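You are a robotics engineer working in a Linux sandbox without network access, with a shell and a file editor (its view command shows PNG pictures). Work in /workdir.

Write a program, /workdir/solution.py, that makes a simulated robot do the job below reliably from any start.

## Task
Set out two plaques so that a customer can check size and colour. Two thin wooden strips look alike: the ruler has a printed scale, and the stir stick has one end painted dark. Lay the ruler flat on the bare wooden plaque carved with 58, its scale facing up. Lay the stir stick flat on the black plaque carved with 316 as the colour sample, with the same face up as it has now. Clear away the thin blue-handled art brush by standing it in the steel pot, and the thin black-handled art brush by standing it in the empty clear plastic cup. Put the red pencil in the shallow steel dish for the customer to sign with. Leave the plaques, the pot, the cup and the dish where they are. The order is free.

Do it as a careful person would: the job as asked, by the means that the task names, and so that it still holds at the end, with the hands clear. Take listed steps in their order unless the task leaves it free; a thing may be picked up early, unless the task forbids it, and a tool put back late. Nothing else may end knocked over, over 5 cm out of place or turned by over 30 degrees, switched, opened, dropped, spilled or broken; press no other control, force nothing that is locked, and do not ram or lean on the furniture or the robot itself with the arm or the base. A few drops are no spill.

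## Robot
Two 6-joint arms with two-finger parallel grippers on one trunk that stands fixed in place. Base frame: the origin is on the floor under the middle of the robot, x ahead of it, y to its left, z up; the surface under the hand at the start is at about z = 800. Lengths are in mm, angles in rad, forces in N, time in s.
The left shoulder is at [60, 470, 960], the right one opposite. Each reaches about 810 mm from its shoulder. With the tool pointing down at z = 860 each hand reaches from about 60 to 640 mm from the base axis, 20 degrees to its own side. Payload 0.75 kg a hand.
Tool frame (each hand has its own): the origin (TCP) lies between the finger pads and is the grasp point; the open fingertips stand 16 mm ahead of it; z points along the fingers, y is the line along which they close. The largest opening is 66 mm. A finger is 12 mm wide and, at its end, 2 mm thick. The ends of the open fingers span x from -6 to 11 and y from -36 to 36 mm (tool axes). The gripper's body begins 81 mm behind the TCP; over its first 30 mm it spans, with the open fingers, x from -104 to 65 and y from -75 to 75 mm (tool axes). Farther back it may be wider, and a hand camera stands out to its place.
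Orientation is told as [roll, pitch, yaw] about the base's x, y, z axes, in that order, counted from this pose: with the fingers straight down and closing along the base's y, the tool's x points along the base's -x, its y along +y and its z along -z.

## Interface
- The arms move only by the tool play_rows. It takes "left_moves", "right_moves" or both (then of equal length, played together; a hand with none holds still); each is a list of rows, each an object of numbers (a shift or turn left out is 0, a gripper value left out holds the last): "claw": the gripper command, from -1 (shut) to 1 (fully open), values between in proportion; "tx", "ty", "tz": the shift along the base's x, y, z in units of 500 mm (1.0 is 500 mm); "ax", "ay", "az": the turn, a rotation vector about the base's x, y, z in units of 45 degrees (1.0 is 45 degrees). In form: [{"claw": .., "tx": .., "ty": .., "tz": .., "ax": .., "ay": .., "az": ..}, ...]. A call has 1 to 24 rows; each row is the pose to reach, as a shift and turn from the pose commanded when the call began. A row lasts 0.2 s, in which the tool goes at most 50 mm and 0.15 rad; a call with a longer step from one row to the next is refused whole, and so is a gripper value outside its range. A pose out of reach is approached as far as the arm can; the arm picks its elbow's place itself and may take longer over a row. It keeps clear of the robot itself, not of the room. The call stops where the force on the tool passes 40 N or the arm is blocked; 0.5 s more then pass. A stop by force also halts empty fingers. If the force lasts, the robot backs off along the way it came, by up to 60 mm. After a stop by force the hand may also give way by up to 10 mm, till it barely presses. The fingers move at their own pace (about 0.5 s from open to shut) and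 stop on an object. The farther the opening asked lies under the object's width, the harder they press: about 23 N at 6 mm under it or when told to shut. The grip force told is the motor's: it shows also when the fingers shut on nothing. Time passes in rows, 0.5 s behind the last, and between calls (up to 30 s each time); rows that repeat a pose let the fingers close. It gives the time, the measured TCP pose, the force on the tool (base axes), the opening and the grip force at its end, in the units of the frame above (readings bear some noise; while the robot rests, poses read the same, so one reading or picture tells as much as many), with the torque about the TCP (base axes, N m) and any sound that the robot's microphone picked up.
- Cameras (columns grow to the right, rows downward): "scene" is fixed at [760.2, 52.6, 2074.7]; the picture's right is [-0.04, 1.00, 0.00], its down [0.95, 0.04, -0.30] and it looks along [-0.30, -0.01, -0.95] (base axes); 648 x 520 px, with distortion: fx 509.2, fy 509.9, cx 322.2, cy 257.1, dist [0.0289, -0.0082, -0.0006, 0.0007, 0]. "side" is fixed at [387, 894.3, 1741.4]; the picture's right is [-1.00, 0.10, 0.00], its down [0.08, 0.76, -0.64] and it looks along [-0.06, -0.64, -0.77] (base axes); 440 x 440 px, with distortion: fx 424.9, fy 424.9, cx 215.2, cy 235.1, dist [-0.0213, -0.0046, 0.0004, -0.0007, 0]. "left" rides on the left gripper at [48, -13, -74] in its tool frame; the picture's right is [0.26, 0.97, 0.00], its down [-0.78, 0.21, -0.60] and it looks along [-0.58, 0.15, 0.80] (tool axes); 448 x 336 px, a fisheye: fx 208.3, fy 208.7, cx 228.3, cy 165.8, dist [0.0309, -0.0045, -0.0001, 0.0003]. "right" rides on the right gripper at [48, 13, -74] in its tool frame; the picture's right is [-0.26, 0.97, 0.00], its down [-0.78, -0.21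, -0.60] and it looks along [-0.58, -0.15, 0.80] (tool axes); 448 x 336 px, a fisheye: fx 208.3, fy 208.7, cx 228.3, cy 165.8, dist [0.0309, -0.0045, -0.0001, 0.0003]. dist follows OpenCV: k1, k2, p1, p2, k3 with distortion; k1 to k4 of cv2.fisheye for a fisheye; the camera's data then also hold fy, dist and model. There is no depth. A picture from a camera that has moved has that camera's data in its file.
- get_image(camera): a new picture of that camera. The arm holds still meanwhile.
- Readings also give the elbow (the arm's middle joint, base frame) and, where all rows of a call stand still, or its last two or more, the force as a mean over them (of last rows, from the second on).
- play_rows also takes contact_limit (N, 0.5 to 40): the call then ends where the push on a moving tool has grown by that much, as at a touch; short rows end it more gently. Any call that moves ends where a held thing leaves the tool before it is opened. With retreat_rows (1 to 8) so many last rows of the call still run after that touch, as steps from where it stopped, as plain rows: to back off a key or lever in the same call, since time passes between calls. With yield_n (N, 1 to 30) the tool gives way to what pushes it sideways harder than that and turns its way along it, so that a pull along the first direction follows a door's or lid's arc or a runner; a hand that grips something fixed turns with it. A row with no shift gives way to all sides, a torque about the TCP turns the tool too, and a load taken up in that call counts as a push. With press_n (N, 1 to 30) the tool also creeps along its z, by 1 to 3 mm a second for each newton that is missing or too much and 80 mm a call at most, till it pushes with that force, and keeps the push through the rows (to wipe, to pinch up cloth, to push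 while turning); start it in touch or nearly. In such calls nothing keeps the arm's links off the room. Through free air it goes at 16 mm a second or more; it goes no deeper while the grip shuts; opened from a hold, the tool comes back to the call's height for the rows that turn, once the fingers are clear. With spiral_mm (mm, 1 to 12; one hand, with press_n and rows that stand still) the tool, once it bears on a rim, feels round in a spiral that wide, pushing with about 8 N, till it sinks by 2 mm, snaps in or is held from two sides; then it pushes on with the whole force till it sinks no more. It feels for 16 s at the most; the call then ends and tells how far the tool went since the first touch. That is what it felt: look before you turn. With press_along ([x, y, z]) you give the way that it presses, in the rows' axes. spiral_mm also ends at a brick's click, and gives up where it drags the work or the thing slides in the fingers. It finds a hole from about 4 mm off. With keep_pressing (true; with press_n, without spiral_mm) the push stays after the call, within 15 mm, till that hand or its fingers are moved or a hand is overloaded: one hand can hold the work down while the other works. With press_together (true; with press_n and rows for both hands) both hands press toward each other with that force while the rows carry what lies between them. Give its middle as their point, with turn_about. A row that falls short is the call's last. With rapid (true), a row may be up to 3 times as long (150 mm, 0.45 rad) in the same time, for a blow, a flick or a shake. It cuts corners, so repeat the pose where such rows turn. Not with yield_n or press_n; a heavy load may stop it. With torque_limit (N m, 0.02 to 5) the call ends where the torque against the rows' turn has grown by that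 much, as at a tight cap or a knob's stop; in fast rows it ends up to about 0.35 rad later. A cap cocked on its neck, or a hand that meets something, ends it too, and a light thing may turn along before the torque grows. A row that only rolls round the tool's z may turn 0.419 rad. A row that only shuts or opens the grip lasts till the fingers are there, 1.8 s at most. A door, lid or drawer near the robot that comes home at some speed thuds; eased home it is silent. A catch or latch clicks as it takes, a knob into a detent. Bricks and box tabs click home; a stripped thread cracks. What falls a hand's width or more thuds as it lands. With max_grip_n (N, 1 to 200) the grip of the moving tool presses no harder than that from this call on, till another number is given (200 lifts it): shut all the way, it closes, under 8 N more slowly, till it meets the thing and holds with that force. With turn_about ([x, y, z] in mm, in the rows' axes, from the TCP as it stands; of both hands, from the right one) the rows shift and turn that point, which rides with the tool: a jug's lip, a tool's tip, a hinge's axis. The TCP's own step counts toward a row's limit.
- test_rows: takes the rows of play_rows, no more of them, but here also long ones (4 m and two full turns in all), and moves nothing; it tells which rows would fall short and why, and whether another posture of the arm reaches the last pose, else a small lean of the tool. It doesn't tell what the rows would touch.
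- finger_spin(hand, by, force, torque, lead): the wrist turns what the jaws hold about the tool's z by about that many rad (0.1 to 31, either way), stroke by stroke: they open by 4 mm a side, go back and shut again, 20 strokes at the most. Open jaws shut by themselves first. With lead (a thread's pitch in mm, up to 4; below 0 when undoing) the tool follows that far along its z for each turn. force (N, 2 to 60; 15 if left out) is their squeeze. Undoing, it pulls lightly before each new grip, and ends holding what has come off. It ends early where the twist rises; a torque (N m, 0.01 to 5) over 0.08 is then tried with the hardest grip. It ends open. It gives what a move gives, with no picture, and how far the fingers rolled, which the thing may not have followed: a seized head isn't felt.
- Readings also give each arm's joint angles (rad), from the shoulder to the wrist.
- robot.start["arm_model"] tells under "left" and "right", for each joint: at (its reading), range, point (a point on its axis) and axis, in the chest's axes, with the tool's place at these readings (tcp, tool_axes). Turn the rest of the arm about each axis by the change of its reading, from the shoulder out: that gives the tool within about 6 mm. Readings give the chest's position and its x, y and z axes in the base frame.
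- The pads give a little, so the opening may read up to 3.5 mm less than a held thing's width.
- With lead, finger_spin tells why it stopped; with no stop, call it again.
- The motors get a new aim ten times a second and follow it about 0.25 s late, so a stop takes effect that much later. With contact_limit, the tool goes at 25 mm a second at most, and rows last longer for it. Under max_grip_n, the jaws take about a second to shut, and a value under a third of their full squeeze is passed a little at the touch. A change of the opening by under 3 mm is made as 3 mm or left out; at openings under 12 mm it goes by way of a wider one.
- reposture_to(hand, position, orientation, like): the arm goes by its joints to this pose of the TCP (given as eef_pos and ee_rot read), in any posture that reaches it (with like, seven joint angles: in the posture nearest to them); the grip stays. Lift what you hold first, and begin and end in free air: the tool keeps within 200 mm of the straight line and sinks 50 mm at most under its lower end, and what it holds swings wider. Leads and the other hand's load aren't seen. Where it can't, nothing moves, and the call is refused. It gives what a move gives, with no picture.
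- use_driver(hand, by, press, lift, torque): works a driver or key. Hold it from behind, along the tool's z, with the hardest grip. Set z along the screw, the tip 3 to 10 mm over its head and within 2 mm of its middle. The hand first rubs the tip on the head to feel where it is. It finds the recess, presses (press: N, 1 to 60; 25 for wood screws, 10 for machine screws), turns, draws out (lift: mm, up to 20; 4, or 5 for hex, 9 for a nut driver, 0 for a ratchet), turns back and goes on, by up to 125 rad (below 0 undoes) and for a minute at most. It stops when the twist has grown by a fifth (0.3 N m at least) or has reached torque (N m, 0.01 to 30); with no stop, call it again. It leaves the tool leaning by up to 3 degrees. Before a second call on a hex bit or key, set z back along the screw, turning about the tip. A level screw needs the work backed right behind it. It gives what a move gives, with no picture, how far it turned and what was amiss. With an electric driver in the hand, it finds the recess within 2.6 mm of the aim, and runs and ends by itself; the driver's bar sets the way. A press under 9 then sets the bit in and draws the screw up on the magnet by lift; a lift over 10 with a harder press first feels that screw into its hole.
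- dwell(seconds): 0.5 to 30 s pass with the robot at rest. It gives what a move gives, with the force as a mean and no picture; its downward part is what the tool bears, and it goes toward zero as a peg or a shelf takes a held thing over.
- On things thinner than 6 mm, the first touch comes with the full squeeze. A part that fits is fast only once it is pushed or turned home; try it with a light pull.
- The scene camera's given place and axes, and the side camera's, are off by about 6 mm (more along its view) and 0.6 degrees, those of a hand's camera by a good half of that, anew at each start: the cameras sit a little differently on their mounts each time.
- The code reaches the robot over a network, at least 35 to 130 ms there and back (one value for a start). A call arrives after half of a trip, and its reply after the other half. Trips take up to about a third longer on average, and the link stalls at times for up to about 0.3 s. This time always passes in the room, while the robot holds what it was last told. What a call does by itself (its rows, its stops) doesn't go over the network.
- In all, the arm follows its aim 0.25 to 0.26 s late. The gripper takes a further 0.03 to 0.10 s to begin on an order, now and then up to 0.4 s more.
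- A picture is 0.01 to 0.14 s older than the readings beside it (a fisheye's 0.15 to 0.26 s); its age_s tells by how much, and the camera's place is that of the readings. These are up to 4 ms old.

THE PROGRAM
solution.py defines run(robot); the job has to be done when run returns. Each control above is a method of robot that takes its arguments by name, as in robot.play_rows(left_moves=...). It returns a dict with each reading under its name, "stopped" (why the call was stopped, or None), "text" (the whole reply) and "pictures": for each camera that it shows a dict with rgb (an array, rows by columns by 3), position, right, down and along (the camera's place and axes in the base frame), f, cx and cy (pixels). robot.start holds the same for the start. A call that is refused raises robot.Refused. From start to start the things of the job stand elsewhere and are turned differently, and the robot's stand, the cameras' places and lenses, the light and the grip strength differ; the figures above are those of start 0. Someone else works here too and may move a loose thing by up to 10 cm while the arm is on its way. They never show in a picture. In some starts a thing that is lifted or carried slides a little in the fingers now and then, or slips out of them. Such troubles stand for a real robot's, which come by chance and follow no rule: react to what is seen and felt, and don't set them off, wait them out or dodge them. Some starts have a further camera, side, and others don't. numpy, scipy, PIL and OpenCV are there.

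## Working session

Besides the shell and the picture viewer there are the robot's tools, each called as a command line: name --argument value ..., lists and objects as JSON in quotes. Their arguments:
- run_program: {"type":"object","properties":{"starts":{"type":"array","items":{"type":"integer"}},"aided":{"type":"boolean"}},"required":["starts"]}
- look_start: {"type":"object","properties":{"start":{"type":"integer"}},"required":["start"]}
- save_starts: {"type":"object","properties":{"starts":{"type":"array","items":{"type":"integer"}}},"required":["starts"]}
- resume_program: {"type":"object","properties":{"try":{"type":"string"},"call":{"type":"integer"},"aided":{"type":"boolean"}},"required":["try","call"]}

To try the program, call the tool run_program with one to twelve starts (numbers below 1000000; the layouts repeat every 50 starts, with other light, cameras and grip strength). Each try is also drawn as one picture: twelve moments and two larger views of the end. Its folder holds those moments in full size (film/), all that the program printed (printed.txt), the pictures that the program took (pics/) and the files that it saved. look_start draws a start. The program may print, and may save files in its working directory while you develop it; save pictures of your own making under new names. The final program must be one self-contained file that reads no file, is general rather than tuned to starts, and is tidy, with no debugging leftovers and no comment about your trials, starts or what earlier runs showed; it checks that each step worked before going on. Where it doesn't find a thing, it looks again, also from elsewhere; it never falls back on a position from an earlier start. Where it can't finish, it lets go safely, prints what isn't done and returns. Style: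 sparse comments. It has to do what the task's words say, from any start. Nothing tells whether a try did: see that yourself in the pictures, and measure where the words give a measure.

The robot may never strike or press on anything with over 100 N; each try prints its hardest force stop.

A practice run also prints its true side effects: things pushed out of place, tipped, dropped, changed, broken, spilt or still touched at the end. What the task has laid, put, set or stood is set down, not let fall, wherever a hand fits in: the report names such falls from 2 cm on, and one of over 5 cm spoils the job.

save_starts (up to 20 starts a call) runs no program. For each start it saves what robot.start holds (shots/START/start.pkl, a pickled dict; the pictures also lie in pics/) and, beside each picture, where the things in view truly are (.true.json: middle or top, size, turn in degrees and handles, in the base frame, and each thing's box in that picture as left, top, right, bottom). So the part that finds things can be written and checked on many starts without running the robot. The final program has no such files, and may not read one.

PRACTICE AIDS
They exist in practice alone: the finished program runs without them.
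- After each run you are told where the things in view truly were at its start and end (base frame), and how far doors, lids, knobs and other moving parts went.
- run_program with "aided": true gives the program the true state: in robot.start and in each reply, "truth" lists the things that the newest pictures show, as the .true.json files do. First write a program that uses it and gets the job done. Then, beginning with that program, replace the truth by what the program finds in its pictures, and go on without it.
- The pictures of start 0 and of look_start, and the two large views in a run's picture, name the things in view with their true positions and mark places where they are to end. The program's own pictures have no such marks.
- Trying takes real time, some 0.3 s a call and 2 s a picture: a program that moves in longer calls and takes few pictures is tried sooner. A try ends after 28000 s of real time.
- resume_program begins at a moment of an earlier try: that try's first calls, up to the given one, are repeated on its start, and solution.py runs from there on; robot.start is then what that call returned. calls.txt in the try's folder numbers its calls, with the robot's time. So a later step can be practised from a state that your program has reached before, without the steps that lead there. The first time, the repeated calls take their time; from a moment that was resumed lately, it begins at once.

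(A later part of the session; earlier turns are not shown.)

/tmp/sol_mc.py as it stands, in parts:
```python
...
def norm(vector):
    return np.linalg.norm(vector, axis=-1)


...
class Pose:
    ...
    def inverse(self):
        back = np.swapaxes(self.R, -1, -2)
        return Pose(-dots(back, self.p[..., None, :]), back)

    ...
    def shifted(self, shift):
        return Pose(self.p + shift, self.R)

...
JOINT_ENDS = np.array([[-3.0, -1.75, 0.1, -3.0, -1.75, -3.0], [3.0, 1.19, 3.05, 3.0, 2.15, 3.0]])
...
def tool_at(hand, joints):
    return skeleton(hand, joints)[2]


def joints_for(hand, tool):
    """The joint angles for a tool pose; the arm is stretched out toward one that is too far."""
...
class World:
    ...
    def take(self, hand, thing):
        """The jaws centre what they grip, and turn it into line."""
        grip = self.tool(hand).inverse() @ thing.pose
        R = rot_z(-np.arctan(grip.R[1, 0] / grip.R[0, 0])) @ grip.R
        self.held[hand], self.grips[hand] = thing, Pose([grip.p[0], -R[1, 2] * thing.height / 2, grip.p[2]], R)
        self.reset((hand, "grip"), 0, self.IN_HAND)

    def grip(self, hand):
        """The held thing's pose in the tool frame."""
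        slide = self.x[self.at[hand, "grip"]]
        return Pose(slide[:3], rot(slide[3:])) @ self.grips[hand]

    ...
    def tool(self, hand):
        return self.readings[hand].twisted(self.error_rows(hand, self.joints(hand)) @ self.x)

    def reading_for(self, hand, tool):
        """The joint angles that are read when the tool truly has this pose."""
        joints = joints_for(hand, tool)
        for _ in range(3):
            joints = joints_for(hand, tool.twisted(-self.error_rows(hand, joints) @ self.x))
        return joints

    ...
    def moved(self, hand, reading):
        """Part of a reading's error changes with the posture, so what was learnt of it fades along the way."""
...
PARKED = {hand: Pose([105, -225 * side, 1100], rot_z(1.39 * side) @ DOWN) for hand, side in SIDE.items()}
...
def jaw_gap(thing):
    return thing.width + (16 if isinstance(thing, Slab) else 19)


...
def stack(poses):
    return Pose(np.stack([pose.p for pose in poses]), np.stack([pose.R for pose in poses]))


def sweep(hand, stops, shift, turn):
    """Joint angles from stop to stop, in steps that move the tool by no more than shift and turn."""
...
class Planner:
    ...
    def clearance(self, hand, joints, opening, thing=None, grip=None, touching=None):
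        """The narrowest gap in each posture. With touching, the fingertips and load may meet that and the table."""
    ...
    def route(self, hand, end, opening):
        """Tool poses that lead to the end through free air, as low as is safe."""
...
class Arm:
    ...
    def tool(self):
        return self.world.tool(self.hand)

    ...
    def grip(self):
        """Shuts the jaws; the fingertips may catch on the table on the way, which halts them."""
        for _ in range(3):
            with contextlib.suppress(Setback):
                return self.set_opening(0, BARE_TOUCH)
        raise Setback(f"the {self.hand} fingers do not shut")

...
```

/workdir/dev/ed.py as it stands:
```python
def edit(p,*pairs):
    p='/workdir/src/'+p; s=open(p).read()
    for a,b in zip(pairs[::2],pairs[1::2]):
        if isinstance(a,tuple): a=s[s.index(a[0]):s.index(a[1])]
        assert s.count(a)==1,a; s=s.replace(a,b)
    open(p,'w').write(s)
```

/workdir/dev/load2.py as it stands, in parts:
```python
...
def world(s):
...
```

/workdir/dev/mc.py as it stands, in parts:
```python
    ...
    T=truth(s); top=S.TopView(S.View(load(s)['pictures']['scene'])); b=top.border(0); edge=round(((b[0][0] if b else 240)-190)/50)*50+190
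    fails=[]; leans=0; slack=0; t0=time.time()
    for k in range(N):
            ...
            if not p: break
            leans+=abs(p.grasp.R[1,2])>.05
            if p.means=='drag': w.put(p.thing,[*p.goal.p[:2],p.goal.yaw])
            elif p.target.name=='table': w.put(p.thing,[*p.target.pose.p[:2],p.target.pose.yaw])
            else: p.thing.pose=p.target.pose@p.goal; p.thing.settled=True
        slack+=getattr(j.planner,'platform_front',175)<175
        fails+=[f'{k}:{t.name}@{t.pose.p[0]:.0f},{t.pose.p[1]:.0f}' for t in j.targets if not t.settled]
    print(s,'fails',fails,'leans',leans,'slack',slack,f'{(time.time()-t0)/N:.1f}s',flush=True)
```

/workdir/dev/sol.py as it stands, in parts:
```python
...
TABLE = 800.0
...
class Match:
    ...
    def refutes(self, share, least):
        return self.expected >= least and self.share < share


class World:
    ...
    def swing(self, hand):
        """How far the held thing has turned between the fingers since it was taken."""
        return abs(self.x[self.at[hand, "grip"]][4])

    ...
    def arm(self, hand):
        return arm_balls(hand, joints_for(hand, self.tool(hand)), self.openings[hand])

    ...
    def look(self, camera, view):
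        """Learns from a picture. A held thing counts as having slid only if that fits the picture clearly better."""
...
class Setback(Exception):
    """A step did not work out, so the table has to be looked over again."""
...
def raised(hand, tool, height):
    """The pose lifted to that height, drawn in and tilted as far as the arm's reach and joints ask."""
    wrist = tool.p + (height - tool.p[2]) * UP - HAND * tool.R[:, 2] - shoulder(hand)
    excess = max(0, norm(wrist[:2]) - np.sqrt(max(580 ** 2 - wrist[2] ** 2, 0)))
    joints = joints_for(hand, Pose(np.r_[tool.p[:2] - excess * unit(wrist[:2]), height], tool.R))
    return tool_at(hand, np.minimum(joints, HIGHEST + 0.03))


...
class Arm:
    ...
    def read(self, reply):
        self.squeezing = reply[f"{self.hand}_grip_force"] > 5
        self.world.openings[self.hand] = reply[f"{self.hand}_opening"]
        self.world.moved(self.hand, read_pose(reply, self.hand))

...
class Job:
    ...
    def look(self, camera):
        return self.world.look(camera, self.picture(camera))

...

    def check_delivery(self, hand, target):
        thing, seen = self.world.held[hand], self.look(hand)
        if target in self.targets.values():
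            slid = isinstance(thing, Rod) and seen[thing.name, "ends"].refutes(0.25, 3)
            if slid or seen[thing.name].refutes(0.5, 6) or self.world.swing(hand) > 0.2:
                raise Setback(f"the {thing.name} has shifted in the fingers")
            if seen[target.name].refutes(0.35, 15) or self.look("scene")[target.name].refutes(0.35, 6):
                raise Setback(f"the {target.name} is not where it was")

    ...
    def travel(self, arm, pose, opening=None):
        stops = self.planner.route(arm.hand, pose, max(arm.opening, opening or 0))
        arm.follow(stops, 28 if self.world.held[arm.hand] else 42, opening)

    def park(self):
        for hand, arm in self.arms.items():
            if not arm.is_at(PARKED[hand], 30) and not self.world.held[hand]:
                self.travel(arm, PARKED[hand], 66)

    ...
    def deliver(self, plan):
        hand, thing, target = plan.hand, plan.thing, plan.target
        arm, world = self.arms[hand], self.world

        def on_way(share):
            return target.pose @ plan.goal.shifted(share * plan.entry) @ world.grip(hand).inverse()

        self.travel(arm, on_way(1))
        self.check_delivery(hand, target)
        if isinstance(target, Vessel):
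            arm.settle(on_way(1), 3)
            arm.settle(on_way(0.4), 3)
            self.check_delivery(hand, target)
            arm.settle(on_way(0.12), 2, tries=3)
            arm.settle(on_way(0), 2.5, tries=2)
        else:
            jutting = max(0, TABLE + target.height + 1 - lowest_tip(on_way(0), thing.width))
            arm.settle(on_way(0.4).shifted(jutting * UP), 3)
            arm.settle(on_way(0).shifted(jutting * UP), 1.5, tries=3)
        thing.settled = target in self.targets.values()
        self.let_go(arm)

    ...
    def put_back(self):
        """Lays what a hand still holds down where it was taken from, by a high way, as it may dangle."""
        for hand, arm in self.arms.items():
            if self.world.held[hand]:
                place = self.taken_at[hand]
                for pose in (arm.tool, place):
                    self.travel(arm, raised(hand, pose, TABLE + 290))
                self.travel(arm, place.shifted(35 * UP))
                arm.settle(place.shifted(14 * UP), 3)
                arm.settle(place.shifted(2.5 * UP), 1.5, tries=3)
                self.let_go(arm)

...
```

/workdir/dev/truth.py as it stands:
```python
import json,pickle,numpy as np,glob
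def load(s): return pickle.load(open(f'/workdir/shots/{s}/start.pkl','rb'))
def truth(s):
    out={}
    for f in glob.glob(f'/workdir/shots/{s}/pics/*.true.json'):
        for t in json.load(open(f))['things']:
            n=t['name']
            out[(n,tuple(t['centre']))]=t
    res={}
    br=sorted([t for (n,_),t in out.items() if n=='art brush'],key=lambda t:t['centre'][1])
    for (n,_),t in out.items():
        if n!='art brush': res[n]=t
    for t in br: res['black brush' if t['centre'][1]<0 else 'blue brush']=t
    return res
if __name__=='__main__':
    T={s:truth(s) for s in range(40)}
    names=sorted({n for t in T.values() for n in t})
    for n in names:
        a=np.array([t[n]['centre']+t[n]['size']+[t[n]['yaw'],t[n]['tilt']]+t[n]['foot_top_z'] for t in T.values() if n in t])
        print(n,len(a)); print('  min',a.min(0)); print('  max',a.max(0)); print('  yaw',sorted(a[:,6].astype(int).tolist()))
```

```bash
cd /workdir; cat src/c_search.py src/d_world.py
```

```text
# ---------------------------------------------------------------- finding the things from above

WARP = cv2.INTER_LINEAR | cv2.WARP_INVERSE_MAP


class TopView:
    """The table as seen straight from above, in colours relative to its own white."""

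    CELL = 2.5
    XS, YS = np.arange(150, 880, CELL), np.arange(-800, 780, CELL)
    GRID = np.stack(np.meshgrid(XS, YS, indexing="ij"), -1)

    def __init__(self, view):
        self.view = view
        rgb, self.seen = self.level(TABLE + 3)
        self.white = self.fit_white(rgb)
        self.rgb = np.where(self.seen[..., None], rgb / self.white, 0.5).astype(np.float32)
        red, green, blue = np.moveaxis(self.rgb, -1, 0)
        self.bare = (self.rgb.min(-1) > 0.72) & (np.ptp(self.rgb, axis=-1) < 0.1)

    def points(self, height):
        return np.dstack([self.GRID, np.full(self.GRID.shape[:2], height)])

    def level(self, height):
        pixels = self.view.project(self.points(height))
        return self.view.colours(pixels), self.view.shows(pixels, 1)

    def fit_white(self, rgb):
        x, y = np.moveaxis((self.GRID - self.GRID.mean((0, 1))) / 700, -1, 0)
        terms = np.stack([1 + 0 * x, x, y, x * x, x * y, y * y], -1)
        few, colours = terms[::4, ::4][self.seen[::4, ::4]], rgb[::4, ::4][self.seen[::4, ::4]]
        white = np.median(colours[colours.min(1) >= np.percentile(colours.min(1), 65)], 0)
        for tolerance in (0.2, 0.1, 0.06):
            table = (np.abs(colours / white - 1) < tolerance).all(1)
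            factors = np.linalg.lstsq(few[table], colours[table], rcond=None)[0]
            white = few @ factors
        return np.maximum(terms @ factors, 20)

    def cell(self, points):
        index = np.round((np.asarray(points)[..., :2] - self.GRID[0, 0]) / self.CELL).astype(int)
        return tuple(np.moveaxis(np.clip(index, 0, np.array(self.seen.shape) - 1), -1, 0))

    def room(self, thing):
        """How far it is from each cell to anything but bare table and that thing."""
        own = thing.distance(self.points(TABLE)) < 10
        return ndimage.distance_transform_edt(ndimage.binary_closing(self.bare | own, np.ones((4, 4)))) * self.CELL

    def border(self, axis):
        """The line where the table begins along x (0) or y (1): its middle, direction and length."""
        table = np.moveaxis(ndimage.binary_opening(self.bare, np.ones((9, 9))), axis, 0)
        grid, seen = np.moveaxis(self.GRID, axis, 0), np.moveaxis(self.seen, axis, 0)
        first, lines = table.argmax(0), np.arange(table.shape[1])
        real = (first > 2) & seen[np.maximum(first - 3, 0), lines]
        points = grid[first, lines][real]
        if len(points) < 60:
            return None
        best = np.zeros(len(points), bool)
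        for a, b in np.random.default_rng(0).choice(len(points), (60, 2)):
            way = unit(points[b] - points[a])
            near = np.abs((points - points[a]) @ [-way[1], way[0]]) < 4
            if abs(way[1 - axis]) > 0.9 and near.sum() > best.sum():
                best = near
        if best.sum() < 60:
            return None
        way = np.linalg.svd(points[best] - points[best].mean(0), full_matrices=False)[2][0]
        way *= np.sign(-way[1] if axis == 0 else way[0])
        reach = np.percentile((points[best] - points[best].mean(0)) @ way, [2, 98])
        middle = points[best].mean(0) + way * reach.mean()
        return np.r_[middle, np.arctan2(way[1], way[0])], np.ptp(reach)

    def long_things(self, things, shown):
        """The best (score, x, y, yaw) for plaques, strips and rods; cells that are not shown count as bare."""
        far = 0.4 * ramp(self.GRID[..., 0], 730, 790)
        layers = np.dstack([1 + shown[..., None] * (self.rgb - 1), far]).astype(np.float32)
        rows, columns = self.seen.shape
        best = {thing.name: (-np.inf,) for thing in things}
        eye = self.view.pose.p
        for degrees in np.arange(0, 180, 3.0) if things else ():
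            c, s = np.cos(np.radians(degrees)), np.sin(np.radians(degrees))
            size = np.array([abs(c) * rows + abs(s) * columns, abs(s) * rows + abs(c) * columns]).astype(int)
            back = np.array([[s, c, 0], [c, -s, 0]])
            back[:, 2] = np.array([columns, rows]) / 2 - back[:, :2] @ size / 2
            turned = cv2.warpAffine(layers, back, tuple(size.tolist()), flags=WARP, borderValue=(0.5,) * 4)
            *colours, out_of_reach = cv2.split(turned)
            patterns = Patterns(colours, self.CELL)
            for thing in things:
                for half_turns, score in enumerate(patterns.scores(thing.name)):
                    _, top, _, spot = cv2.minMaxLoc(score - out_of_reach)
                    yaw = np.radians(degrees + 180 * half_turns)
                    if thing.pose and thing.name == "stir stick":
                        top += 0.04 * np.cos(yaw - thing.pose.yaw)
                    if top > best[thing.name][0]:
                        place = self.GRID[0, 0] + (back @ np.r_[spot, 1])[::-1] * self.CELL
                        place += (eye[:2] - place) * (0.7 * thing.height - 3) / (eye[2] - TABLE)
                        best[thing.name] = (top, *place, yaw)
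        return best

    def vessel(self, vessel, shown):
        """The best (score, x, y, yaw) for a round thing, from its rim and the shade inside it."""
        rgb = (self.level(TABLE + vessel.height)[0] / self.white).astype(np.float32)
        grey = cv2.GaussianBlur(rgb.mean(-1), (0, 0), 0.8)
        slope = [cv2.Sobel(grey, cv2.CV_32F, *order, scale=1 / 8) for order in ((0, 1), (1, 0))]
        full = 0.012 if vessel.faint else 0.05
        votes, angles = np.zeros_like(grey), np.linspace(0, 2 * np.pi, 48, endpoint=False)
        for c, s in zip(np.cos(angles).tolist(), np.sin(angles).tolist()):
            outward, around = slope[0] * c + slope[1] * s, np.abs(slope[1] * c - slope[0] * s)
            vote = ramp((np.abs(outward) if vessel.faint else outward) - 1.5 * around, 0, full)
            votes += shift(vote, s * vessel.rim / self.CELL, c * vessel.rim / self.CELL) / len(angles)
        size = int(1.8 * vessel.rim / self.CELL) | 1
        disc = cv2.getStructuringElement(cv2.MORPH_ELLIPSE, (size, size)).astype(np.float32)

        def inside(image):
            return cv2.filter2D(image, -1, disc / disc.sum())

        shade = inside(grey)
        if vessel.faint:
            spread = np.sqrt(np.maximum(inside(grey ** 2) - shade ** 2, 0))
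            fits = ramp(shade, 0.6, 0.72) * ramp(shade, 1.0, 0.96) * ramp(spread, 0.17, 0.11)
        else:
            fits = ramp(shade, 0.95, 0.8) * ramp(shade, 0.12, 0.2)
        _, top, _, (column, row) = cv2.minMaxLoc(votes * fits * shown * ramp(inside(np.ptp(rgb, axis=-1)), 0.16, 0.1))
        return top, self.XS[row], self.YS[column], 0.0


def shift(image, right, down):
    """The image as read so many pixels to the right and down."""
    matrix = np.array([[1, 0, right], [0, 1, down]], float)
    return cv2.warpAffine(image, matrix, image.shape[1::-1], flags=WARP, borderMode=cv2.BORDER_REPLICATE)


class Patterns:
    """How well each long thing matches a top view, lying along its rows."""

    def __init__(self, colours, cell):
        self.cell = cell
        self.red, self.green, self.blue = colours

    def wood(self):
        return ramp((self.red - self.blue) / (self.red + 0.1), 0.07, 0.17) * ramp(self.red, 0.35, 0.55)

    def dark(self):
        return ramp(self.red, 0.7, 0.45)

    def dark_line(self):
        return self.line(1 - self.green, 0.27)

    def warm_line(self):
        return self.tinted_line(self.red - self.blue, 0.11)

    def blue_line(self):
        return self.tinted_line(self.blue - self.red, 0.07)

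    def box(self, image, start, end, width=0, aside=0):
        size = round(abs(end - start) / self.cell) | 1, round(width / self.cell) | 1
        mean = image if size == (1, 1) else cv2.blur(image, size, borderType=cv2.BORDER_CONSTANT)
        return np.roll(mean, (-round(aside / self.cell), -round((start + end) / 2 / self.cell)), (0, 1))

    def band(self, image, width, flank):
        return self.box(image, 0, 0, width) - (self.box(image, 0, 0, 0, flank) + self.box(image, 0, 0, 0, -flank)) / 2

    def line(self, image, full):
        flanks = np.maximum(self.box(image, 0, 0, 0, 8), self.box(image, 0, 0, 0, -8))
        return ramp(cv2.dilate(image, np.ones((2, 1))) - flanks, 0.2 * full, full)

    def tinted_line(self, tint, full):
        """Where the camera smears colours, such a line shows only as a dark one within a patch of its tint."""
        return np.maximum(self.line(tint, full), self.dark_line * ramp(tint, 0.3 * full, 0.75 * full))

    def two_parts(self, first, first_span, second, second_span, share):
        return [share * self.box(first, *way * np.array(first_span))
                + (1 - share) * self.box(second, *way * np.array(second_span)) for way in (1, -1)]

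    def scores(self, name):
        """One map, or one for each way round if the ends are unlike."""
        box = self.box
        if name == "ruler":
            beyond = np.maximum(self.wood, self.dark)
            ends = box(beyond, 160, 180, 27) + box(beyond, -180, -160, 27)
            return [box(self.band(self.wood, 27, 25), -156, 156) - 0.15 * ends]
        if name == "stir stick":
            bare, painted = self.band(self.wood, 20, 21), self.band(self.dark, 20, 21)
            return self.two_parts(bare, (-150, 62), painted, (68, 150), 0.6)
        if name == "bare plaque":
            ends = box(self.wood, 183, 225, 120) + box(self.wood, -225, -183, 120)
            return [box(self.band(self.wood, 120, 73), -183, 183) - 0.15 * ends]
        if name == "black plaque":
            solid = np.maximum(self.dark, self.wood)
            ends = np.minimum(box(self.dark, 125, 183, 120), box(self.dark, -183, -125, 120))
            digits = ramp(box(self.wood, -100, 100, 100), 0.05, 0.2)
            return [(box(self.band(solid, 120, 73), -183, 183) + ends + digits) / 3]
        tip = cv2.dilate(self.warm_line, np.ones((3, 1)))
        if name == "pencil":
            return self.two_parts(self.tinted_line(self.red - self.green, 0.09), (-64, 72), tip, (73, 83), 0.94)
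        handle = self.blue_line
        if name == "black brush":
            handle = self.dark_line * (1 - self.blue_line) * (1 - self.warm_line)
        return self.two_parts(handle, (-105, 51), tip, (84, 106), 0.75)

# ---------------------------------------------------------------- what is known, refined by every picture

def spread(shift_mm, turn_degrees):
    return np.r_[np.broadcast_to(shift_mm, 3), np.radians(np.broadcast_to(turn_degrees, 3))]


@dataclasses.dataclass
class Match:
    """How much of an outline was found in a picture, and how much of it should have been in view."""

    found: float = 0.0
    expected: float = 0.0

    @property
    def share(self):
        return self.found / max(self.expected, 1e-9)

    def confirms(self, share, least):
        return self.expected >= least and self.share >= share

    def refutes(self, share, least):
        return self.expected >= least and self.share < share


class World:
    """A Kalman filter over the things' poses, the cameras' mounts and the errors of the arms' readings."""

    ARM = np.r_[np.radians([1.3, 0.4, 0.4, 4.0, 2.4, 2.8]), 7, 7, 3]
    DRIFT = spread(1.6, 0.35)
    IN_HAND = spread([2.0, 0.25, 1.0], [2.5, 1.2, 0.4])
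    CREEP = spread([1.5, 0.05, 0.5], [0.5, 0.7, 0.1])
    SLIDE = spread([9, 0.05, 1.5], [1, 10, 0.1])
    FOUND = np.array([5.0, 5.0, 0.03])
    UNSTEADY = np.array([0.3, 0.3, 0.001])

    def __init__(self, mounts):
        self.things = make_things()
        self.mounts = mounts
        self.readings, self.openings, self.grips = {}, {}, {}
        self.held = dict.fromkeys(SIDE)
        self.aligned = set()
        sigmas = {"scene": spread([5, 5, 10], 0.5), "fringe": [0.25]}
        for hand in SIDE:
            sigmas.update({(hand, "arm"): self.ARM, (hand, "drift"): self.DRIFT,
                           (hand, "mount"): spread(3.2, 0.2), (hand, "grip"): self.IN_HAND})
        sigmas.update(dict.fromkeys(self.things, self.FOUND))
        ends = np.cumsum([len(sigma) for sigma in sigmas.values()])
        self.at = {key: slice(end - len(sigma), end) for (key, sigma), end in zip(sigmas.items(), ends)}
        self.x = np.zeros(ends[-1])
        self.P = np.diag(np.concatenate(list(sigmas.values())) ** 2)
        self.rng = np.random.default_rng(0)
        # The joints' offsets mostly cancel at the fingertips where the tool points down.
        for hand, place in itertools.product(SIDE, ([350, 400, 900], [450, 150, 900])):
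            rows = self.error_rows(hand, joints_for(hand, Pose(np.multiply(place, [1, -SIDE[hand], 1]), DOWN)))
            self.measure(rows[:3], np.zeros(3), 5.0)

    def measure(self, rows, surprise, noise):
        gain = self.P @ rows.T @ np.linalg.inv(rows @ self.P @ rows.T + noise ** 2 * np.eye(len(rows)))
        self.x = self.x + gain @ surprise
        self.P = self.P - gain @ rows @ self.P

    def reset(self, key, value, sigma):
        part = self.at[key]
        self.x[part] = value
        self.P[part, :] = self.P[:, part] = 0
        self.P[part, part] = np.diag(np.square(sigma))

    def loosen(self, key, sigma):
        self.P[self.at[key], self.at[key]] += np.diag(np.square(sigma))

    def state(self):
        return self.x.copy(), self.P.copy()

    def restore(self, state):
        self.x, self.P = state[0].copy(), state[1].copy()
        self.refresh()

    def put(self, thing, place, seat=FLAT):
        """Starts to follow a thing at (x, y, yaw)."""
        self.reset(thing.name, place, self.FOUND)
        thing.seat, thing.settled = seat, False
        thing.pose = Pose([*place[:2], 0], rot_z(place[2])) @ seat

    def seat(self, thing, place):
        """How a fallen thing comes to rest at (x, y, yaw): with its middle as low as what lies under it allows."""
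        end, side = thing.length / 2 - 5, max(thing.width / 2 - 5, 0)
        x, y = combinations(np.linspace(-end, end, 61), (-side, side))
        flat = Pose([*place[:2], TABLE], rot_z(place[2]))
        eye, heights = flat.p + 1e5 * UP, np.zeros(len(x))
        for under in self.known():
            # A rod bears it only by passing under its middle line.
            points = flat.place(vectors(x, 0 if isinstance(under, Rod) else y, 0))
            beside = isinstance(under, Vessel) and norm(points - under.pose.p).min() > under.foot - 5
            if under is not thing and not isinstance(under, Border) and not beside:
                heights = np.maximum(heights, norm(points - eye) - under.crossing(eye, unit(points - eye)))
        bounds = [(0, None), (None, None), (None, None) if side else (0, 0)]
        z, along, across = optimize.linprog([1, 0, 0], -vectors(1, x, y), -heights, bounds=bounds).x
        return Pose((TABLE + z) * UP, rot_y(-np.arctan(along)) @ rot_x(np.arctan(across)))

    def take(self, hand, thing):
        """The jaws centre what they grip, and turn it into line."""
        grip = self.tool(hand).inverse() @ thing.pose
        R = rot_z(-np.arctan(grip.R[1, 0] / grip.R[0, 0])) @ grip.R
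        self.held[hand], self.grips[hand] = thing, Pose([grip.p[0], -R[1, 2] * thing.height / 2, grip.p[2]], R)
        self.reset((hand, "grip"), 0, self.IN_HAND)

    def grip(self, hand):
        """The held thing's pose in the tool frame."""
        slide = self.x[self.at[hand, "grip"]]
        return Pose(slide[:3], rot(slide[3:])) @ self.grips[hand]

    def swing(self, hand):
        """How far the held thing has turned between the fingers since it was taken."""
        return abs(self.x[self.at[hand, "grip"]][4])

    def error_rows(self, hand, joints):
        """How the true tool lies off the read one, as a twist that is linear in the state."""
        tools = tool_at(hand, joints + 1e-5 * np.eye(7, 6))
        turns = np.column_stack([tools[6].twist_to(tools[joint]) for joint in range(6)]) * 1e5
        rows = np.zeros((6, len(self.x)))
        rows[:, self.at[hand, "arm"]] = np.hstack([turns, np.eye(6, 3)])
        rows[:, self.at[hand, "drift"]] = np.eye(6)
        return rows

    def joints(self, hand):
        return joints_for(hand, self.readings[hand])

    def tool(self, hand):
        return self.readings[hand].twisted(self.error_rows(hand, self.joints(hand)) @ self.x)

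    def reading_for(self, hand, tool):
        """The joint angles that are read when the tool truly has this pose."""
        joints = joints_for(hand, tool)
        for _ in range(3):
            joints = joints_for(hand, tool.twisted(-self.error_rows(hand, joints) @ self.x))
        return joints

    def footing(self, hand):
        """How far the arm's foot stands from where its readings put it."""
        return self.x[self.at[hand, "arm"]][6:]

    def known(self):
        return [thing for thing in self.things.values() if thing.pose]

    def lying(self):
        return [thing for thing in self.known() if not thing.settled and thing not in self.held.values()]

    def refresh(self):
        for thing in self.lying():
            x, y, yaw = self.x[self.at[thing.name]]
            thing.pose = Pose([x, y, 0], rot_z(yaw)) @ thing.seat
        for hand, thing in self.held.items():
            if thing:
                thing.pose = self.tool(hand) @ self.grip(hand)

    def moved(self, hand, reading):
        """Part of a reading's error changes with the posture, so what was learnt of it fades along the way."""
        if hand in self.readings:
            twist = self.readings[hand].twist_to(reading)
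            keep = np.exp(-norm(twist[:3]) / 500 - norm(twist[3:]) / 2.5)
            part = self.at[hand, "drift"]
            self.x[part] *= keep
            self.P[part, :] *= keep
            self.P[:, part] *= keep
            self.loosen((hand, "drift"), self.DRIFT * np.sqrt(1 - keep ** 2))
        self.readings[hand] = reading
        self.refresh()

    def arm(self, hand):
        return arm_balls(hand, joints_for(hand, self.tool(hand)), self.openings[hand])

    def true_view(self, camera, view):
        if camera in SIDE:
            return view.at(self.tool(camera) @ self.mounts[camera].twisted(self.x[self.at[camera, "mount"]]))
        return view.at(view.pose.twisted(self.x[self.at[camera]]))

    def sight(self, camera, view):
        """A test that tells which points the camera sees past the arms."""
        arms = [self.arm(hand) for hand in SIDE if hand != camera]
        covered = finger_mask(view, self.tool(camera), self.openings[camera]) if camera in SIDE else None

        def sees(points):
            pixels, offsets = view.project(points), points - view.pose.p
            seen = view.shows(pixels)
            if covered is not None:
                column, row = np.where(seen[:, None], pixels, 0).astype(int).T
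                seen &= ~covered[row, column]
            for middles, radii in arms:
                seen &= first_hit(view.pose.p, unit(offsets), middles, radii + 4) > norm(offsets) + 15
            return seen
        return sees

    def standing_out(self, view, thing, edges):
        """The edge points that nothing hides and that stand out from what lies behind them."""
        offsets = edges.point + 3 * edges.out - view.pose.p
        rays = unit(offsets)
        met = np.min([np.where(rays[:, 2] < -0.15, np.inf, 1e6)] + [
            neighbour.crossing(view.pose.p, rays) for neighbour in self.known() if neighbour is not thing], 0)
        plain = np.isinf(met) | (edges.kind == Edges.MARK) | isinstance(thing, Vessel)
        if thing in self.held.values() or thing.seat.p[2] > TABLE + 1:
            edges.kind[~plain] = Edges.ANY
            plain[:] = True
        return edges[plain & (met > norm(offsets) - 3)]

    def expected(self, camera, view, things):
        """The edge points that the picture should show, and whose they are."""
        sees, parts, owners = self.sight(camera, view), [], []
        for thing in things:
            if not thing.settled and not (thing in self.held.values() and thing is not self.held.get(camera)):
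                edges = thing.edges(view)
                parts.append(self.standing_out(view, thing, edges[sees(edges.point)]))
                owners += [thing.name] * len(parts[-1].point)
        if camera in self.aligned and not self.held[camera] and self.openings[camera] > 15:
            tool, tips = self.tool(camera), finger_edges(self.openings[camera])
            parts.append(Edges(tool.place(tips.point), tips.along @ tool.R.T, tips.out @ tool.R.T, tips.mix))
            owners += ["fingers"] * len(tips.point)
        return (Edges.join(parts), np.array(owners)) if owners else (None, None)

    def edge_search(self, camera, view, things):
        """For every expected edge point its pixel, its normal and how it shifts along that with the state."""
        edges, owners = self.expected(camera, view, things)
        if edges is None:
            return None
        pixels = view.project(edges.point)
        slopes = np.stack([view.project(edges.point + 0.1 * axis) - pixels for axis in np.eye(3)], -1) * 10
        along = np.einsum("nij,nj->ni", slopes, edges.along)
        normal = unit(along[:, ::-1] * [1, -1])
        normal *= np.sign(dots(np.einsum("nij,nj->ni", slopes, edges.out), normal))[:, None]
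        pull = np.einsum("ni,nij->nj", normal, slopes)

        def twist_rows(centre, axes=np.eye(3)):
            return np.hstack([pull @ axes, np.cross(edges.point - centre, pull) @ axes])

        J = np.zeros((len(pixels), len(self.x)))
        J[:, self.at["fringe"]] = ((edges.kind <= Edges.END) & (owners != "fingers"))[:, None]
        for thing in self.lying():
            J[:, self.at[thing.name]] = twist_rows(thing.pose.p)[:, [0, 1, 5]] * (owners == thing.name)[:, None]
        if camera in SIDE:
            tool, held = self.tool(camera), owners == getattr(self.held[camera], "name", "")
            fixed = ~held & (owners != "fingers")
            J -= (twist_rows(tool.p) * fixed[:, None]) @ self.error_rows(camera, self.joints(camera))
            J[:, self.at[camera, "grip"]] = twist_rows(tool.p, tool.R) * held[:, None]
            J[:, self.at[camera, "mount"]] = -twist_rows(view.pose.p, tool.R)
        else:
            J[:, self.at[camera]] = -twist_rows(view.pose.p)
        pixels = pixels + normal * (J[:, self.at["fringe"]] @ self.x[self.at["fringe"]])[:, None]
        return EdgeSearch(view, edges, owners, pixels, normal, along, J, norm(pull))

    def align(self, hand, view):
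        """Fits the camera's mount to the fingertips alone; it stays in doubt until their whole outline is found."""
        doubt = self.P.copy()
        self.aligned.add(hand)
        if not self.fit(hand, view, [])["fingers"].confirms(0.9, 10):
            self.aligned.remove(hand)
            self.P = doubt

    def look(self, camera, view):
        """Learns from a picture. A held thing counts as having slid only if that fits the picture clearly better."""
        thing = self.held.get(camera)
        if not thing:
            if camera in SIDE and camera not in self.aligned:
                self.align(camera, view)
            return self.fit(camera, view, self.known())
        before, outcomes = self.state(), []
        for sigma in (self.CREEP, self.SLIDE):
            self.restore(before)
            self.loosen((camera, "grip"), sigma)
            outcomes.append((self.fit(camera, view, self.known()), self.state()))
        steady, slid = (seen[thing.name] for seen, _ in outcomes)
        seen, state = outcomes[int(slid.confirms(max(0.85, steady.share + 0.08), 6))]
        self.restore(state)
        return seen

    def look_at(self, hand, view, thing):
        """Like look, with an eye on one thing. Where its sides fit and its ends don't, a wider search may do better."""
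        before, outcomes = self.state(), []
        for doubt in (2, 10):
            self.restore(before)
            self.loosen(thing.name, [doubt, doubt, 0.005])
            seen = self.look(hand, view)
            outcomes.append((seen[thing.name, "ends"].found, seen, self.state()))
            if not (seen[thing.name].confirms(0.7, 8) and seen[thing.name, "ends"].refutes(0.65, 5)):
                break
        _, seen, state = outcomes[-1 if outcomes[-1][0] > outcomes[0][0] + 1 else 0]
        self.restore(state)
        return seen

    def fit(self, camera, view, things):
        """Fits the state to a picture. Gives, for each thing in view, how much of its outline was there."""
        self.reset("fringe", 0, [0.25])
        for thing in self.lying():
            self.loosen(thing.name, self.UNSTEADY)
        before, doubt, P = self.x.copy(), self.P, self.P
        inverse = np.linalg.inv(self.P)
        for step, reach in enumerate((None, None, 5, 3, 2, 2)):
            search = self.edge_search(camera, self.true_view(camera, view), things)
            if search is None:
                self.x = before
                self.refresh()
                return collections.defaultdict(Match)
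            if reach is None:
                self.x = self.x + search.best_shift(doubt / 9 ** step, self.rng)
            else:
                offset, firm = search.nearest_edges(reach)
                change = np.zeros_like(self.x)
                for _ in range(5):
                    agree = firm / (1 + ((offset - search.J @ change) / (search.noise * reach / 2)) ** 2) ** 2
                    weight = agree * search.weight / search.noise ** 2
                    P = np.linalg.inv(inverse + search.J.T @ (weight[:, None] * search.J))
                    change = P @ (search.J.T @ (weight * offset) + inverse @ (before - self.x))
                self.x = self.x + change
            self.refresh()
        self.P = (P + P.T) / 2
        there = firm * (np.abs(offset - search.J @ change) < np.where(search.across, 2.5, 1.6) * search.noise)
        parts = {}
        for name in set(search.owners):
            parts[name], parts[name, "ends"] = search.owners == name, (search.owners == name) & search.across
        return collections.defaultdict(Match, {key: Match(there[part] @ search.weight[part], search.weight[part].sum())
                                               for key, part in parts.items()})


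class EdgeSearch:
    """Looks for the picture's edges across the expected ones."""

    def __init__(self, view, edges, owners, pixels, normal, along, J, scale):
        self.view, self.edges, self.owners = view, edges, owners
        self.pixels, self.normal, self.along, self.J = pixels, normal, along, J
        self.across = (edges.kind == Edges.END) | (edges.kind == Edges.MARK)
        self.weight = np.where(self.across, 1, np.clip(1.3 * norm(along), 0.02, 1))
        self.noise = np.hypot(np.where(edges.kind >= Edges.FAINT, 0.9, 0.6), 0.25 * scale)

    def strengths(self, reach):
        """Edge strength every half pixel across the outline; 1 is just clear of the picture's grain."""
        offsets = np.arange(-reach - 2, reach + 2.1, 0.5)
        sideways = self.along * np.minimum(2, 2 / np.maximum(norm(self.along)[:, None], 1e-6))
        pixels = self.pixels[:, None] + offsets[:, None] * self.normal[:, None]
        colours = sum(self.view.colours(pixels + k * sideways[:, None]) for k in (-1, -0.5, 0, 0.5, 1)) / 5
        slopes = 2 * ndimage.gaussian_filter1d(colours, 1.6, order=1, axis=1)
        slope, kind = dots(slopes, self.edges.mix[:, None]), self.edges.kind[:, None]
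        return offsets, np.select(
            [kind == Edges.SIDE, kind == Edges.END, kind == Edges.MARK, kind == Edges.FAINT],
            [slope / 2.5, slope / 4, np.maximum(slope / 4, norm(slopes) / 16), np.abs(slope) / 0.8], norm(slopes) / 5)

    def best_shift(self, doubt, rng):
        """A random search along the most doubtful ways of the state, for when the outlines may be far off."""
        root, shares = np.linalg.cholesky(doubt), self.weight / self.weight.sum()
        _, sizes, ways = np.linalg.svd(np.sqrt(shares)[:, None] * self.J @ root, full_matrices=False)
        if sizes[0] < 0.8:
            return 0
        modes = root @ ways[:min(9, (sizes > 0.25).sum())].T
        effect = self.J @ modes
        blur = max(1.0, sizes[0] / 2.5)
        offsets, strength = self.strengths(int(min(45, 4 * sizes[0] + 4)))
        strength = np.clip(strength / 2.5 - 0.2, 0, 1)
        mean, scatter, rows = np.zeros(modes.shape[1]), np.eye(modes.shape[1]), np.arange(len(effect))
        for width in np.geomspace(blur, 0.7, 8):
            wide = ndimage.gaussian_filter1d(ndimage.maximum_filter1d(strength, int(width) * 2 + 1), 1.5 * width)
            tries = mean + rng.standard_normal((1500, len(mean))) @ np.linalg.cholesky(scatter).T
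            index = np.clip(((tries @ effect.T - offsets[0]) * 2 + 0.5).astype(int), 0, len(offsets) - 1)
            score = wide[rows, index] @ self.weight - 0.5 * dots(tries, tries)
            best = tries[np.argsort(-score)[:80]]
            mean, scatter = best.mean(0), 1.2 * np.atleast_2d(np.cov(best.T)) + 1e-6 * np.eye(len(mean))
        return modes @ mean

    def nearest_edges(self, reach):
        offsets, strength = self.strengths(reach)
        left, middle, right = strength[:, 2:-4], strength[:, 3:-3], strength[:, 4:-2]
        peak = (middle >= left) & (middle > right) & (middle > 1)
        pick = (peak * np.sqrt(np.abs(middle)) * np.exp(-0.5 * (offsets[3:-3] / reach) ** 2)).argmax(1)
        a, b, c = (values[np.arange(len(pick)), pick] for values in (left, middle, right))
        fine = np.clip((a - c) / np.minimum(2 * (a - 2 * b + c), -1e-6), -0.5, 0.5)
        return offsets[3:-3][pick] + fine / 2, peak.any(1).astype(float)
```

```bash
cd /workdir/runs; python - <<'E'
import glob,re,collections
res=collections.defaultdict(list)
for f in sorted(glob.glob('03[4-9]_*/log.txt')+glob.glob('04*/log.txt')):
    cur=None
    L=open(f).read().split('\n')
    for i,l in enumerate(L):
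        m=re.search(r'PICK ([a-z ]+)>.*spot (\S+) pitch (\S+).* flip (\d)',l)
        if m: cur=m.groups()
        m=re.search(r'touched \[(.*)\]',l)
        if m: tz=m.group(1).split()[-1]
        m=re.search(r'jaws 0 -> (\S+)',l)
        if m and cur:
            os=[]; sb=''
            for k in L[i+1:]:
                if 'jaws' in k: break
                mm=re.search(r' o (\S+) t',k)
                if mm: os.append(float(mm.group(1)))
                if 'SETBACK' in k: sb='!'
            res[cur[0]].append((float(m.group(1)),os[-1] if os else None,sb,f.split('/')[0][-8:],cur[1:],tz))
for n in ('pencil','blue brush','black brush'):
    r=res[n]; print(n,len(r),sorted(collections.Counter(x[0] for x in r).items()))
    for x in r:
        if x[2] or x[1] and abs(x[0]-x[1])>0.25: print('   ',x)
E
for r in 036_start224 037_start235; do echo == $r; grep -n -B12 -A3 "has shifted" $r/log.txt | cut -c1-230; done
```

```text
pencil 22 [(5.2, 1), (5.5, 2), (5.7, 2), (5.8, 1), (5.9, 4), (6.0, 2), (6.1, 5), (6.2, 4), (6.4, 1)]
    (6.0, 5.5, '', 'start179', ('12', '0', '1'), '-0.2')
    (6.1, 5.4, '', 'start180', ('-25', '10', '0'), '0.')
    (5.7, 5.3, '', 'start181', ('12', '-10', '1'), '0.7')
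    (6.2, 5.9, '', 'start188', ('-12', '0', '0'), '0.4')
    (6.1, 5.8, '', 'start143', ('0', '0', '0'), '-1.')
    (6.4, 6.1, '', 'start193', ('-12', '0', '0'), '-0.9')
    (5.9, 5.2, '!', 'start275', ('-25', '10', '0'), '-0.6')
blue brush 29 [(6.5, 1), (6.6, 3), (6.7, 1), (6.8, 4), (7.5, 1), (7.6, 3), (7.7, 3), (7.8, 6), (7.9, 5), (8.1, 2)]
    (7.8, 8.1, '', 'start187', ('25', '10', '1'), '0.5')
    (8.1, 7.8, '', 'start188', ('15', '-10', '1'), '0.3')
    (8.1, 7.8, '', 'start193', ('15', '-10', '1'), '1.3')
    (7.8, 8.1, '', 'start266', ('25', '10', '1'), '0.9')
black brush 21 [(7.6, 3), (7.7, 2), (7.8, 8), (7.9, 5), (8.0, 1), (8.1, 2)]
    (7.9, 7.6, '', 'start184', ('15', '0', '1'), '-1.7')
    (7.6, 7.9, '', 'tart1016', ('15', '0', '1'), '0.6')
    (7.9, 8.3, '', 'start270', ('15', '-10', '1'), '0.3')
== 036_start224
== 037_start235grep: 036_start224/log.txt: No such file or directory
grep: 037_start235/log.txt: No such file or directory
```

```bash
cd /workdir/dev; export OMP_NUM_THREADS=1; cp -r ../src /tmp/src_043; python - <<'E'
from ed import edit
edit('g_job.py',
'''    def check_delivery(self, hand, target):
        thing, seen = self.world.held[hand], self.look(hand)
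        if target in self.targets.values():
            slid = isinstance(thing, Rod) and seen[thing.name, "ends"].refutes(0.25, 3)
            if slid or seen[thing.name].refutes(0.5, 6) or self.world.swing(hand) > 0.2:
                raise Setback(f"the {thing.name} has shifted in the fingers")
            if seen''',
'''    def check_grip(self, hand, seen):
        thing = self.world.held[hand]
        slid = isinstance(thing, Rod) and seen[thing.name, "ends"].refutes(0.25, 3)
        if slid or seen[thing.name].refutes(0.5, 6) or self.world.swing(hand) > 0.2:
            raise Setback(f"the {thing.name} has shifted in the fingers")

    def check_delivery(self, hand, target):
        seen = self.look(hand)
        if target in self.targets.values():
            self.check_grip(hand, seen)
            if seen''',
'''    def park(self):
''',
'''    def cross_high(self, arm, end):
        """Goes up and across to above the end, so that a load that swings down in the fingers catches on nothing."""
        for pose in (arm.tool, end):
            self.travel(arm, raised(arm.hand, pose, TABLE + 290))

    def park(self):
''',
'''        self.travel(arm, on_way(1))
        self.check_delivery(hand, target)
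''',
'''        if isinstance(thing, Rod):
            self.cross_high(arm, on_way(1))
        if isinstance(target, Vessel):
            self.check_grip(hand, self.look(hand))
        self.travel(arm, on_way(1))
        self.check_delivery(hand, target)
''',
'''        """Lays what a hand still holds down where it was taken from, by a high way, as it may dangle."""''',
'''        """Lays what a hand still holds down where it was taken from."""''',
'''                for pose in (arm.tool, place):
                    self.travel(arm, raised(hand, pose, TABLE + 290))
''','''                self.cross_high(arm, place)
''')
edit('c_search.py','''thing.name == "stir stick":
                        top +=''','''thing.name in ("stir stick", "pencil"):
                        top +=''')
E
python build.py trace.py; cp sol.py /tmp/sol_mc.py; awk 'length>120' ../src/*.py
```

```text
(no output)
```

```bash
cd /workdir/dev; export OMP_NUM_THREADS=1; python - <<'E'
s=open('mc.py').read()
s=s.replace("            leans+=abs(p.grasp.R[1,2])>.05\n",'''            leans+=abs(p.grasp.R[1,2])>.05
            if p.means=='carry':
                h,t=p.hand,p.thing; keep=t.pose; g=t.pose@p.grasp
                def at(pose): w.moved(h,S.tool_at(h,w.reading_for(h,pose)))
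                def go(name,pose):
                    try:
                        stops=j.planner.route(h,pose,w.openings[h]); 
                        J=S.sweep(h,S.joints_for(h,S.stack([w.tool(h)]+stops)),14,.08); gp=j.planner.clearance(h,J,w.openings[h],w.held[h],w.held[h] and w.grip(h))
                        if name!='down' and gp.min()<min(gp[0],gp[-1],12)-2 or (J>S.JOINT_ENDS[1]).any() or (J<S.JOINT_ENDS[0]).any(): notes.append(f'{k}:{t.name}:{name}:gap{gp.min():.0f}')
                        if name=='over' and (S.tool_at(h,J).p[:,2].min()<1050 or S.norm(pose.p[:2]-end.p[:2])>60): notes.append(f'{k}:{t.name}:low{S.tool_at(h,J).p[:,2].min():.0f},off{S.norm(pose.p[:2]-end.p[:2]):.0f}')
                    except S.Setback: notes.append(f'{k}:{t.name}:{name}:NOWAY')
                    at(pose)
                w.openings[h]=S.jaw_gap(t); go('hover',S.raised(h,g,g.p[2]+100))
                at(g); w.take(h,t); w.openings[h]=t.width; at(g.shifted(35*S.UP))
                end=p.target.pose@p.goal.shifted(p.entry)@w.grip(h).inverse()
                if isinstance(t,S.Rod): go('up',S.raised(h,w.tool(h),1090)); go('over',S.raised(h,end,1090))
                go('down',end)
                w.held[h]=None; w.openings[h]=66; at(S.PARKED[h]); t.pose=keep
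''').replace("fails=[];","fails=[]; notes=[];").replace("'slack',slack,","'slack',slack,notes,")
open('mc2.py','w').write(s)
E
(timeout 570 python mc2.py /tmp/sol_mc.py 3 moved $(seq 0 19) > /tmp/mc_a.txt 2>&1 &) ; timeout 570 python mc2.py /tmp/sol_mc.py 3 moved $(seq 20 49) > /tmp/mc_b.txt 2>&1; while pgrep -f mc2.py >/dev/null; do sleep 3; done; cat /tmp/mc_a.txt /tmp/mc_b.txt | cut -c1-250
```

```text
0 fails [] leans 0 slack 0 [] 1.9s
1 fails [] leans 0 slack 0 [] 2.2s
2 fails [] leans 0 slack 0 [] 4.1s
3 fails [] leans 0 slack 0 [] 25.2s
4 fails [] leans 0 slack 0 [] 3.6s
5 fails [] leans 0 slack 0 [] 4.4s
6 fails [] leans 0 slack 0 [] 16.7s
7 fails [] leans 0 slack 0 [] 5.1s
8 fails [] leans 0 slack 0 [] 5.5s
9 fails [] leans 0 slack 0 [] 2.1s
10 fails [] leans 0 slack 0 [] 6.8s
11 fails [] leans 0 slack 0 [] 2.0s
12 fails [] leans 0 slack 0 [] 2.0s
13 fails [] leans 0 slack 0 [] 3.2s
14 fails [] leans 0 slack 0 [] 2.0s
15 fails [] leans 0 slack 0 [] 5.2s
16 fails [] leans 2 slack 0 [] 6.8s
17 fails [] leans 0 slack 0 [] 2.1s
18 fails [] leans 0 slack 0 [] 6.0s
19 fails [] leans 0 slack 0 [] 4.0s
20 fails [] leans 3 slack 0 [] 2.8s
21 fails [] leans 0 slack 0 [] 2.4s
22 fails [] leans 3 slack 0 [] 9.0s
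23 fails [] leans 1 slack 0 [] 2.3s
24 fails [] leans 0 slack 0 [] 2.5s
25 fails [] leans 4 slack 0 [] 3.3s
26 fails [] leans 0 slack 0 [] 5.4s
27 fails [] leans 0 slack 0 [] 1.8s
28 fails [] leans 0 slack 0 [] 1.9s
29 fails [] leans 0 slack 0 [] 1.7s
30 fails [] leans 0 slack 0 [] 4.6s
31 fails [] leans 0 slack 0 [] 3.2s
32 fails [] leans 0 slack 0 [] 5.4s
33 fails [] leans 0 slack 0 [] 2.3s
34 fails [] leans 0 slack 0 [] 2.8s
35 fails [] leans 0 slack 0 [] 3.9s
36 fails [] leans 0 slack 0 [] 3.8s
37 fails [] leans 0 slack 0 [] 2.6s
38 fails [] leans 0 slack 0 [] 4.0s
39 fails [] leans 0 slack 0 [] 4.3s
40 fails [] leans 0 slack 0 [] 2.3s
41 fails [] leans 0 slack 0 [] 2.3s
42 fails [] leans 1 slack 0 [] 1.9s
43 fails [] leans 4 slack 1 [] 13.2s
44 fails [] leans 0 slack 0 [] 3.8s
45 fails [] leans 0 slack 0 [] 2.0s
46 fails [] leans 0 slack 0 [] 2.0s
47 fails [] leans 0 slack 0 [] 2.2s
48 fails [] leans 0 slack 0 [] 2.3s
49 fails [] leans 0 slack 0 [] 7.3s
```

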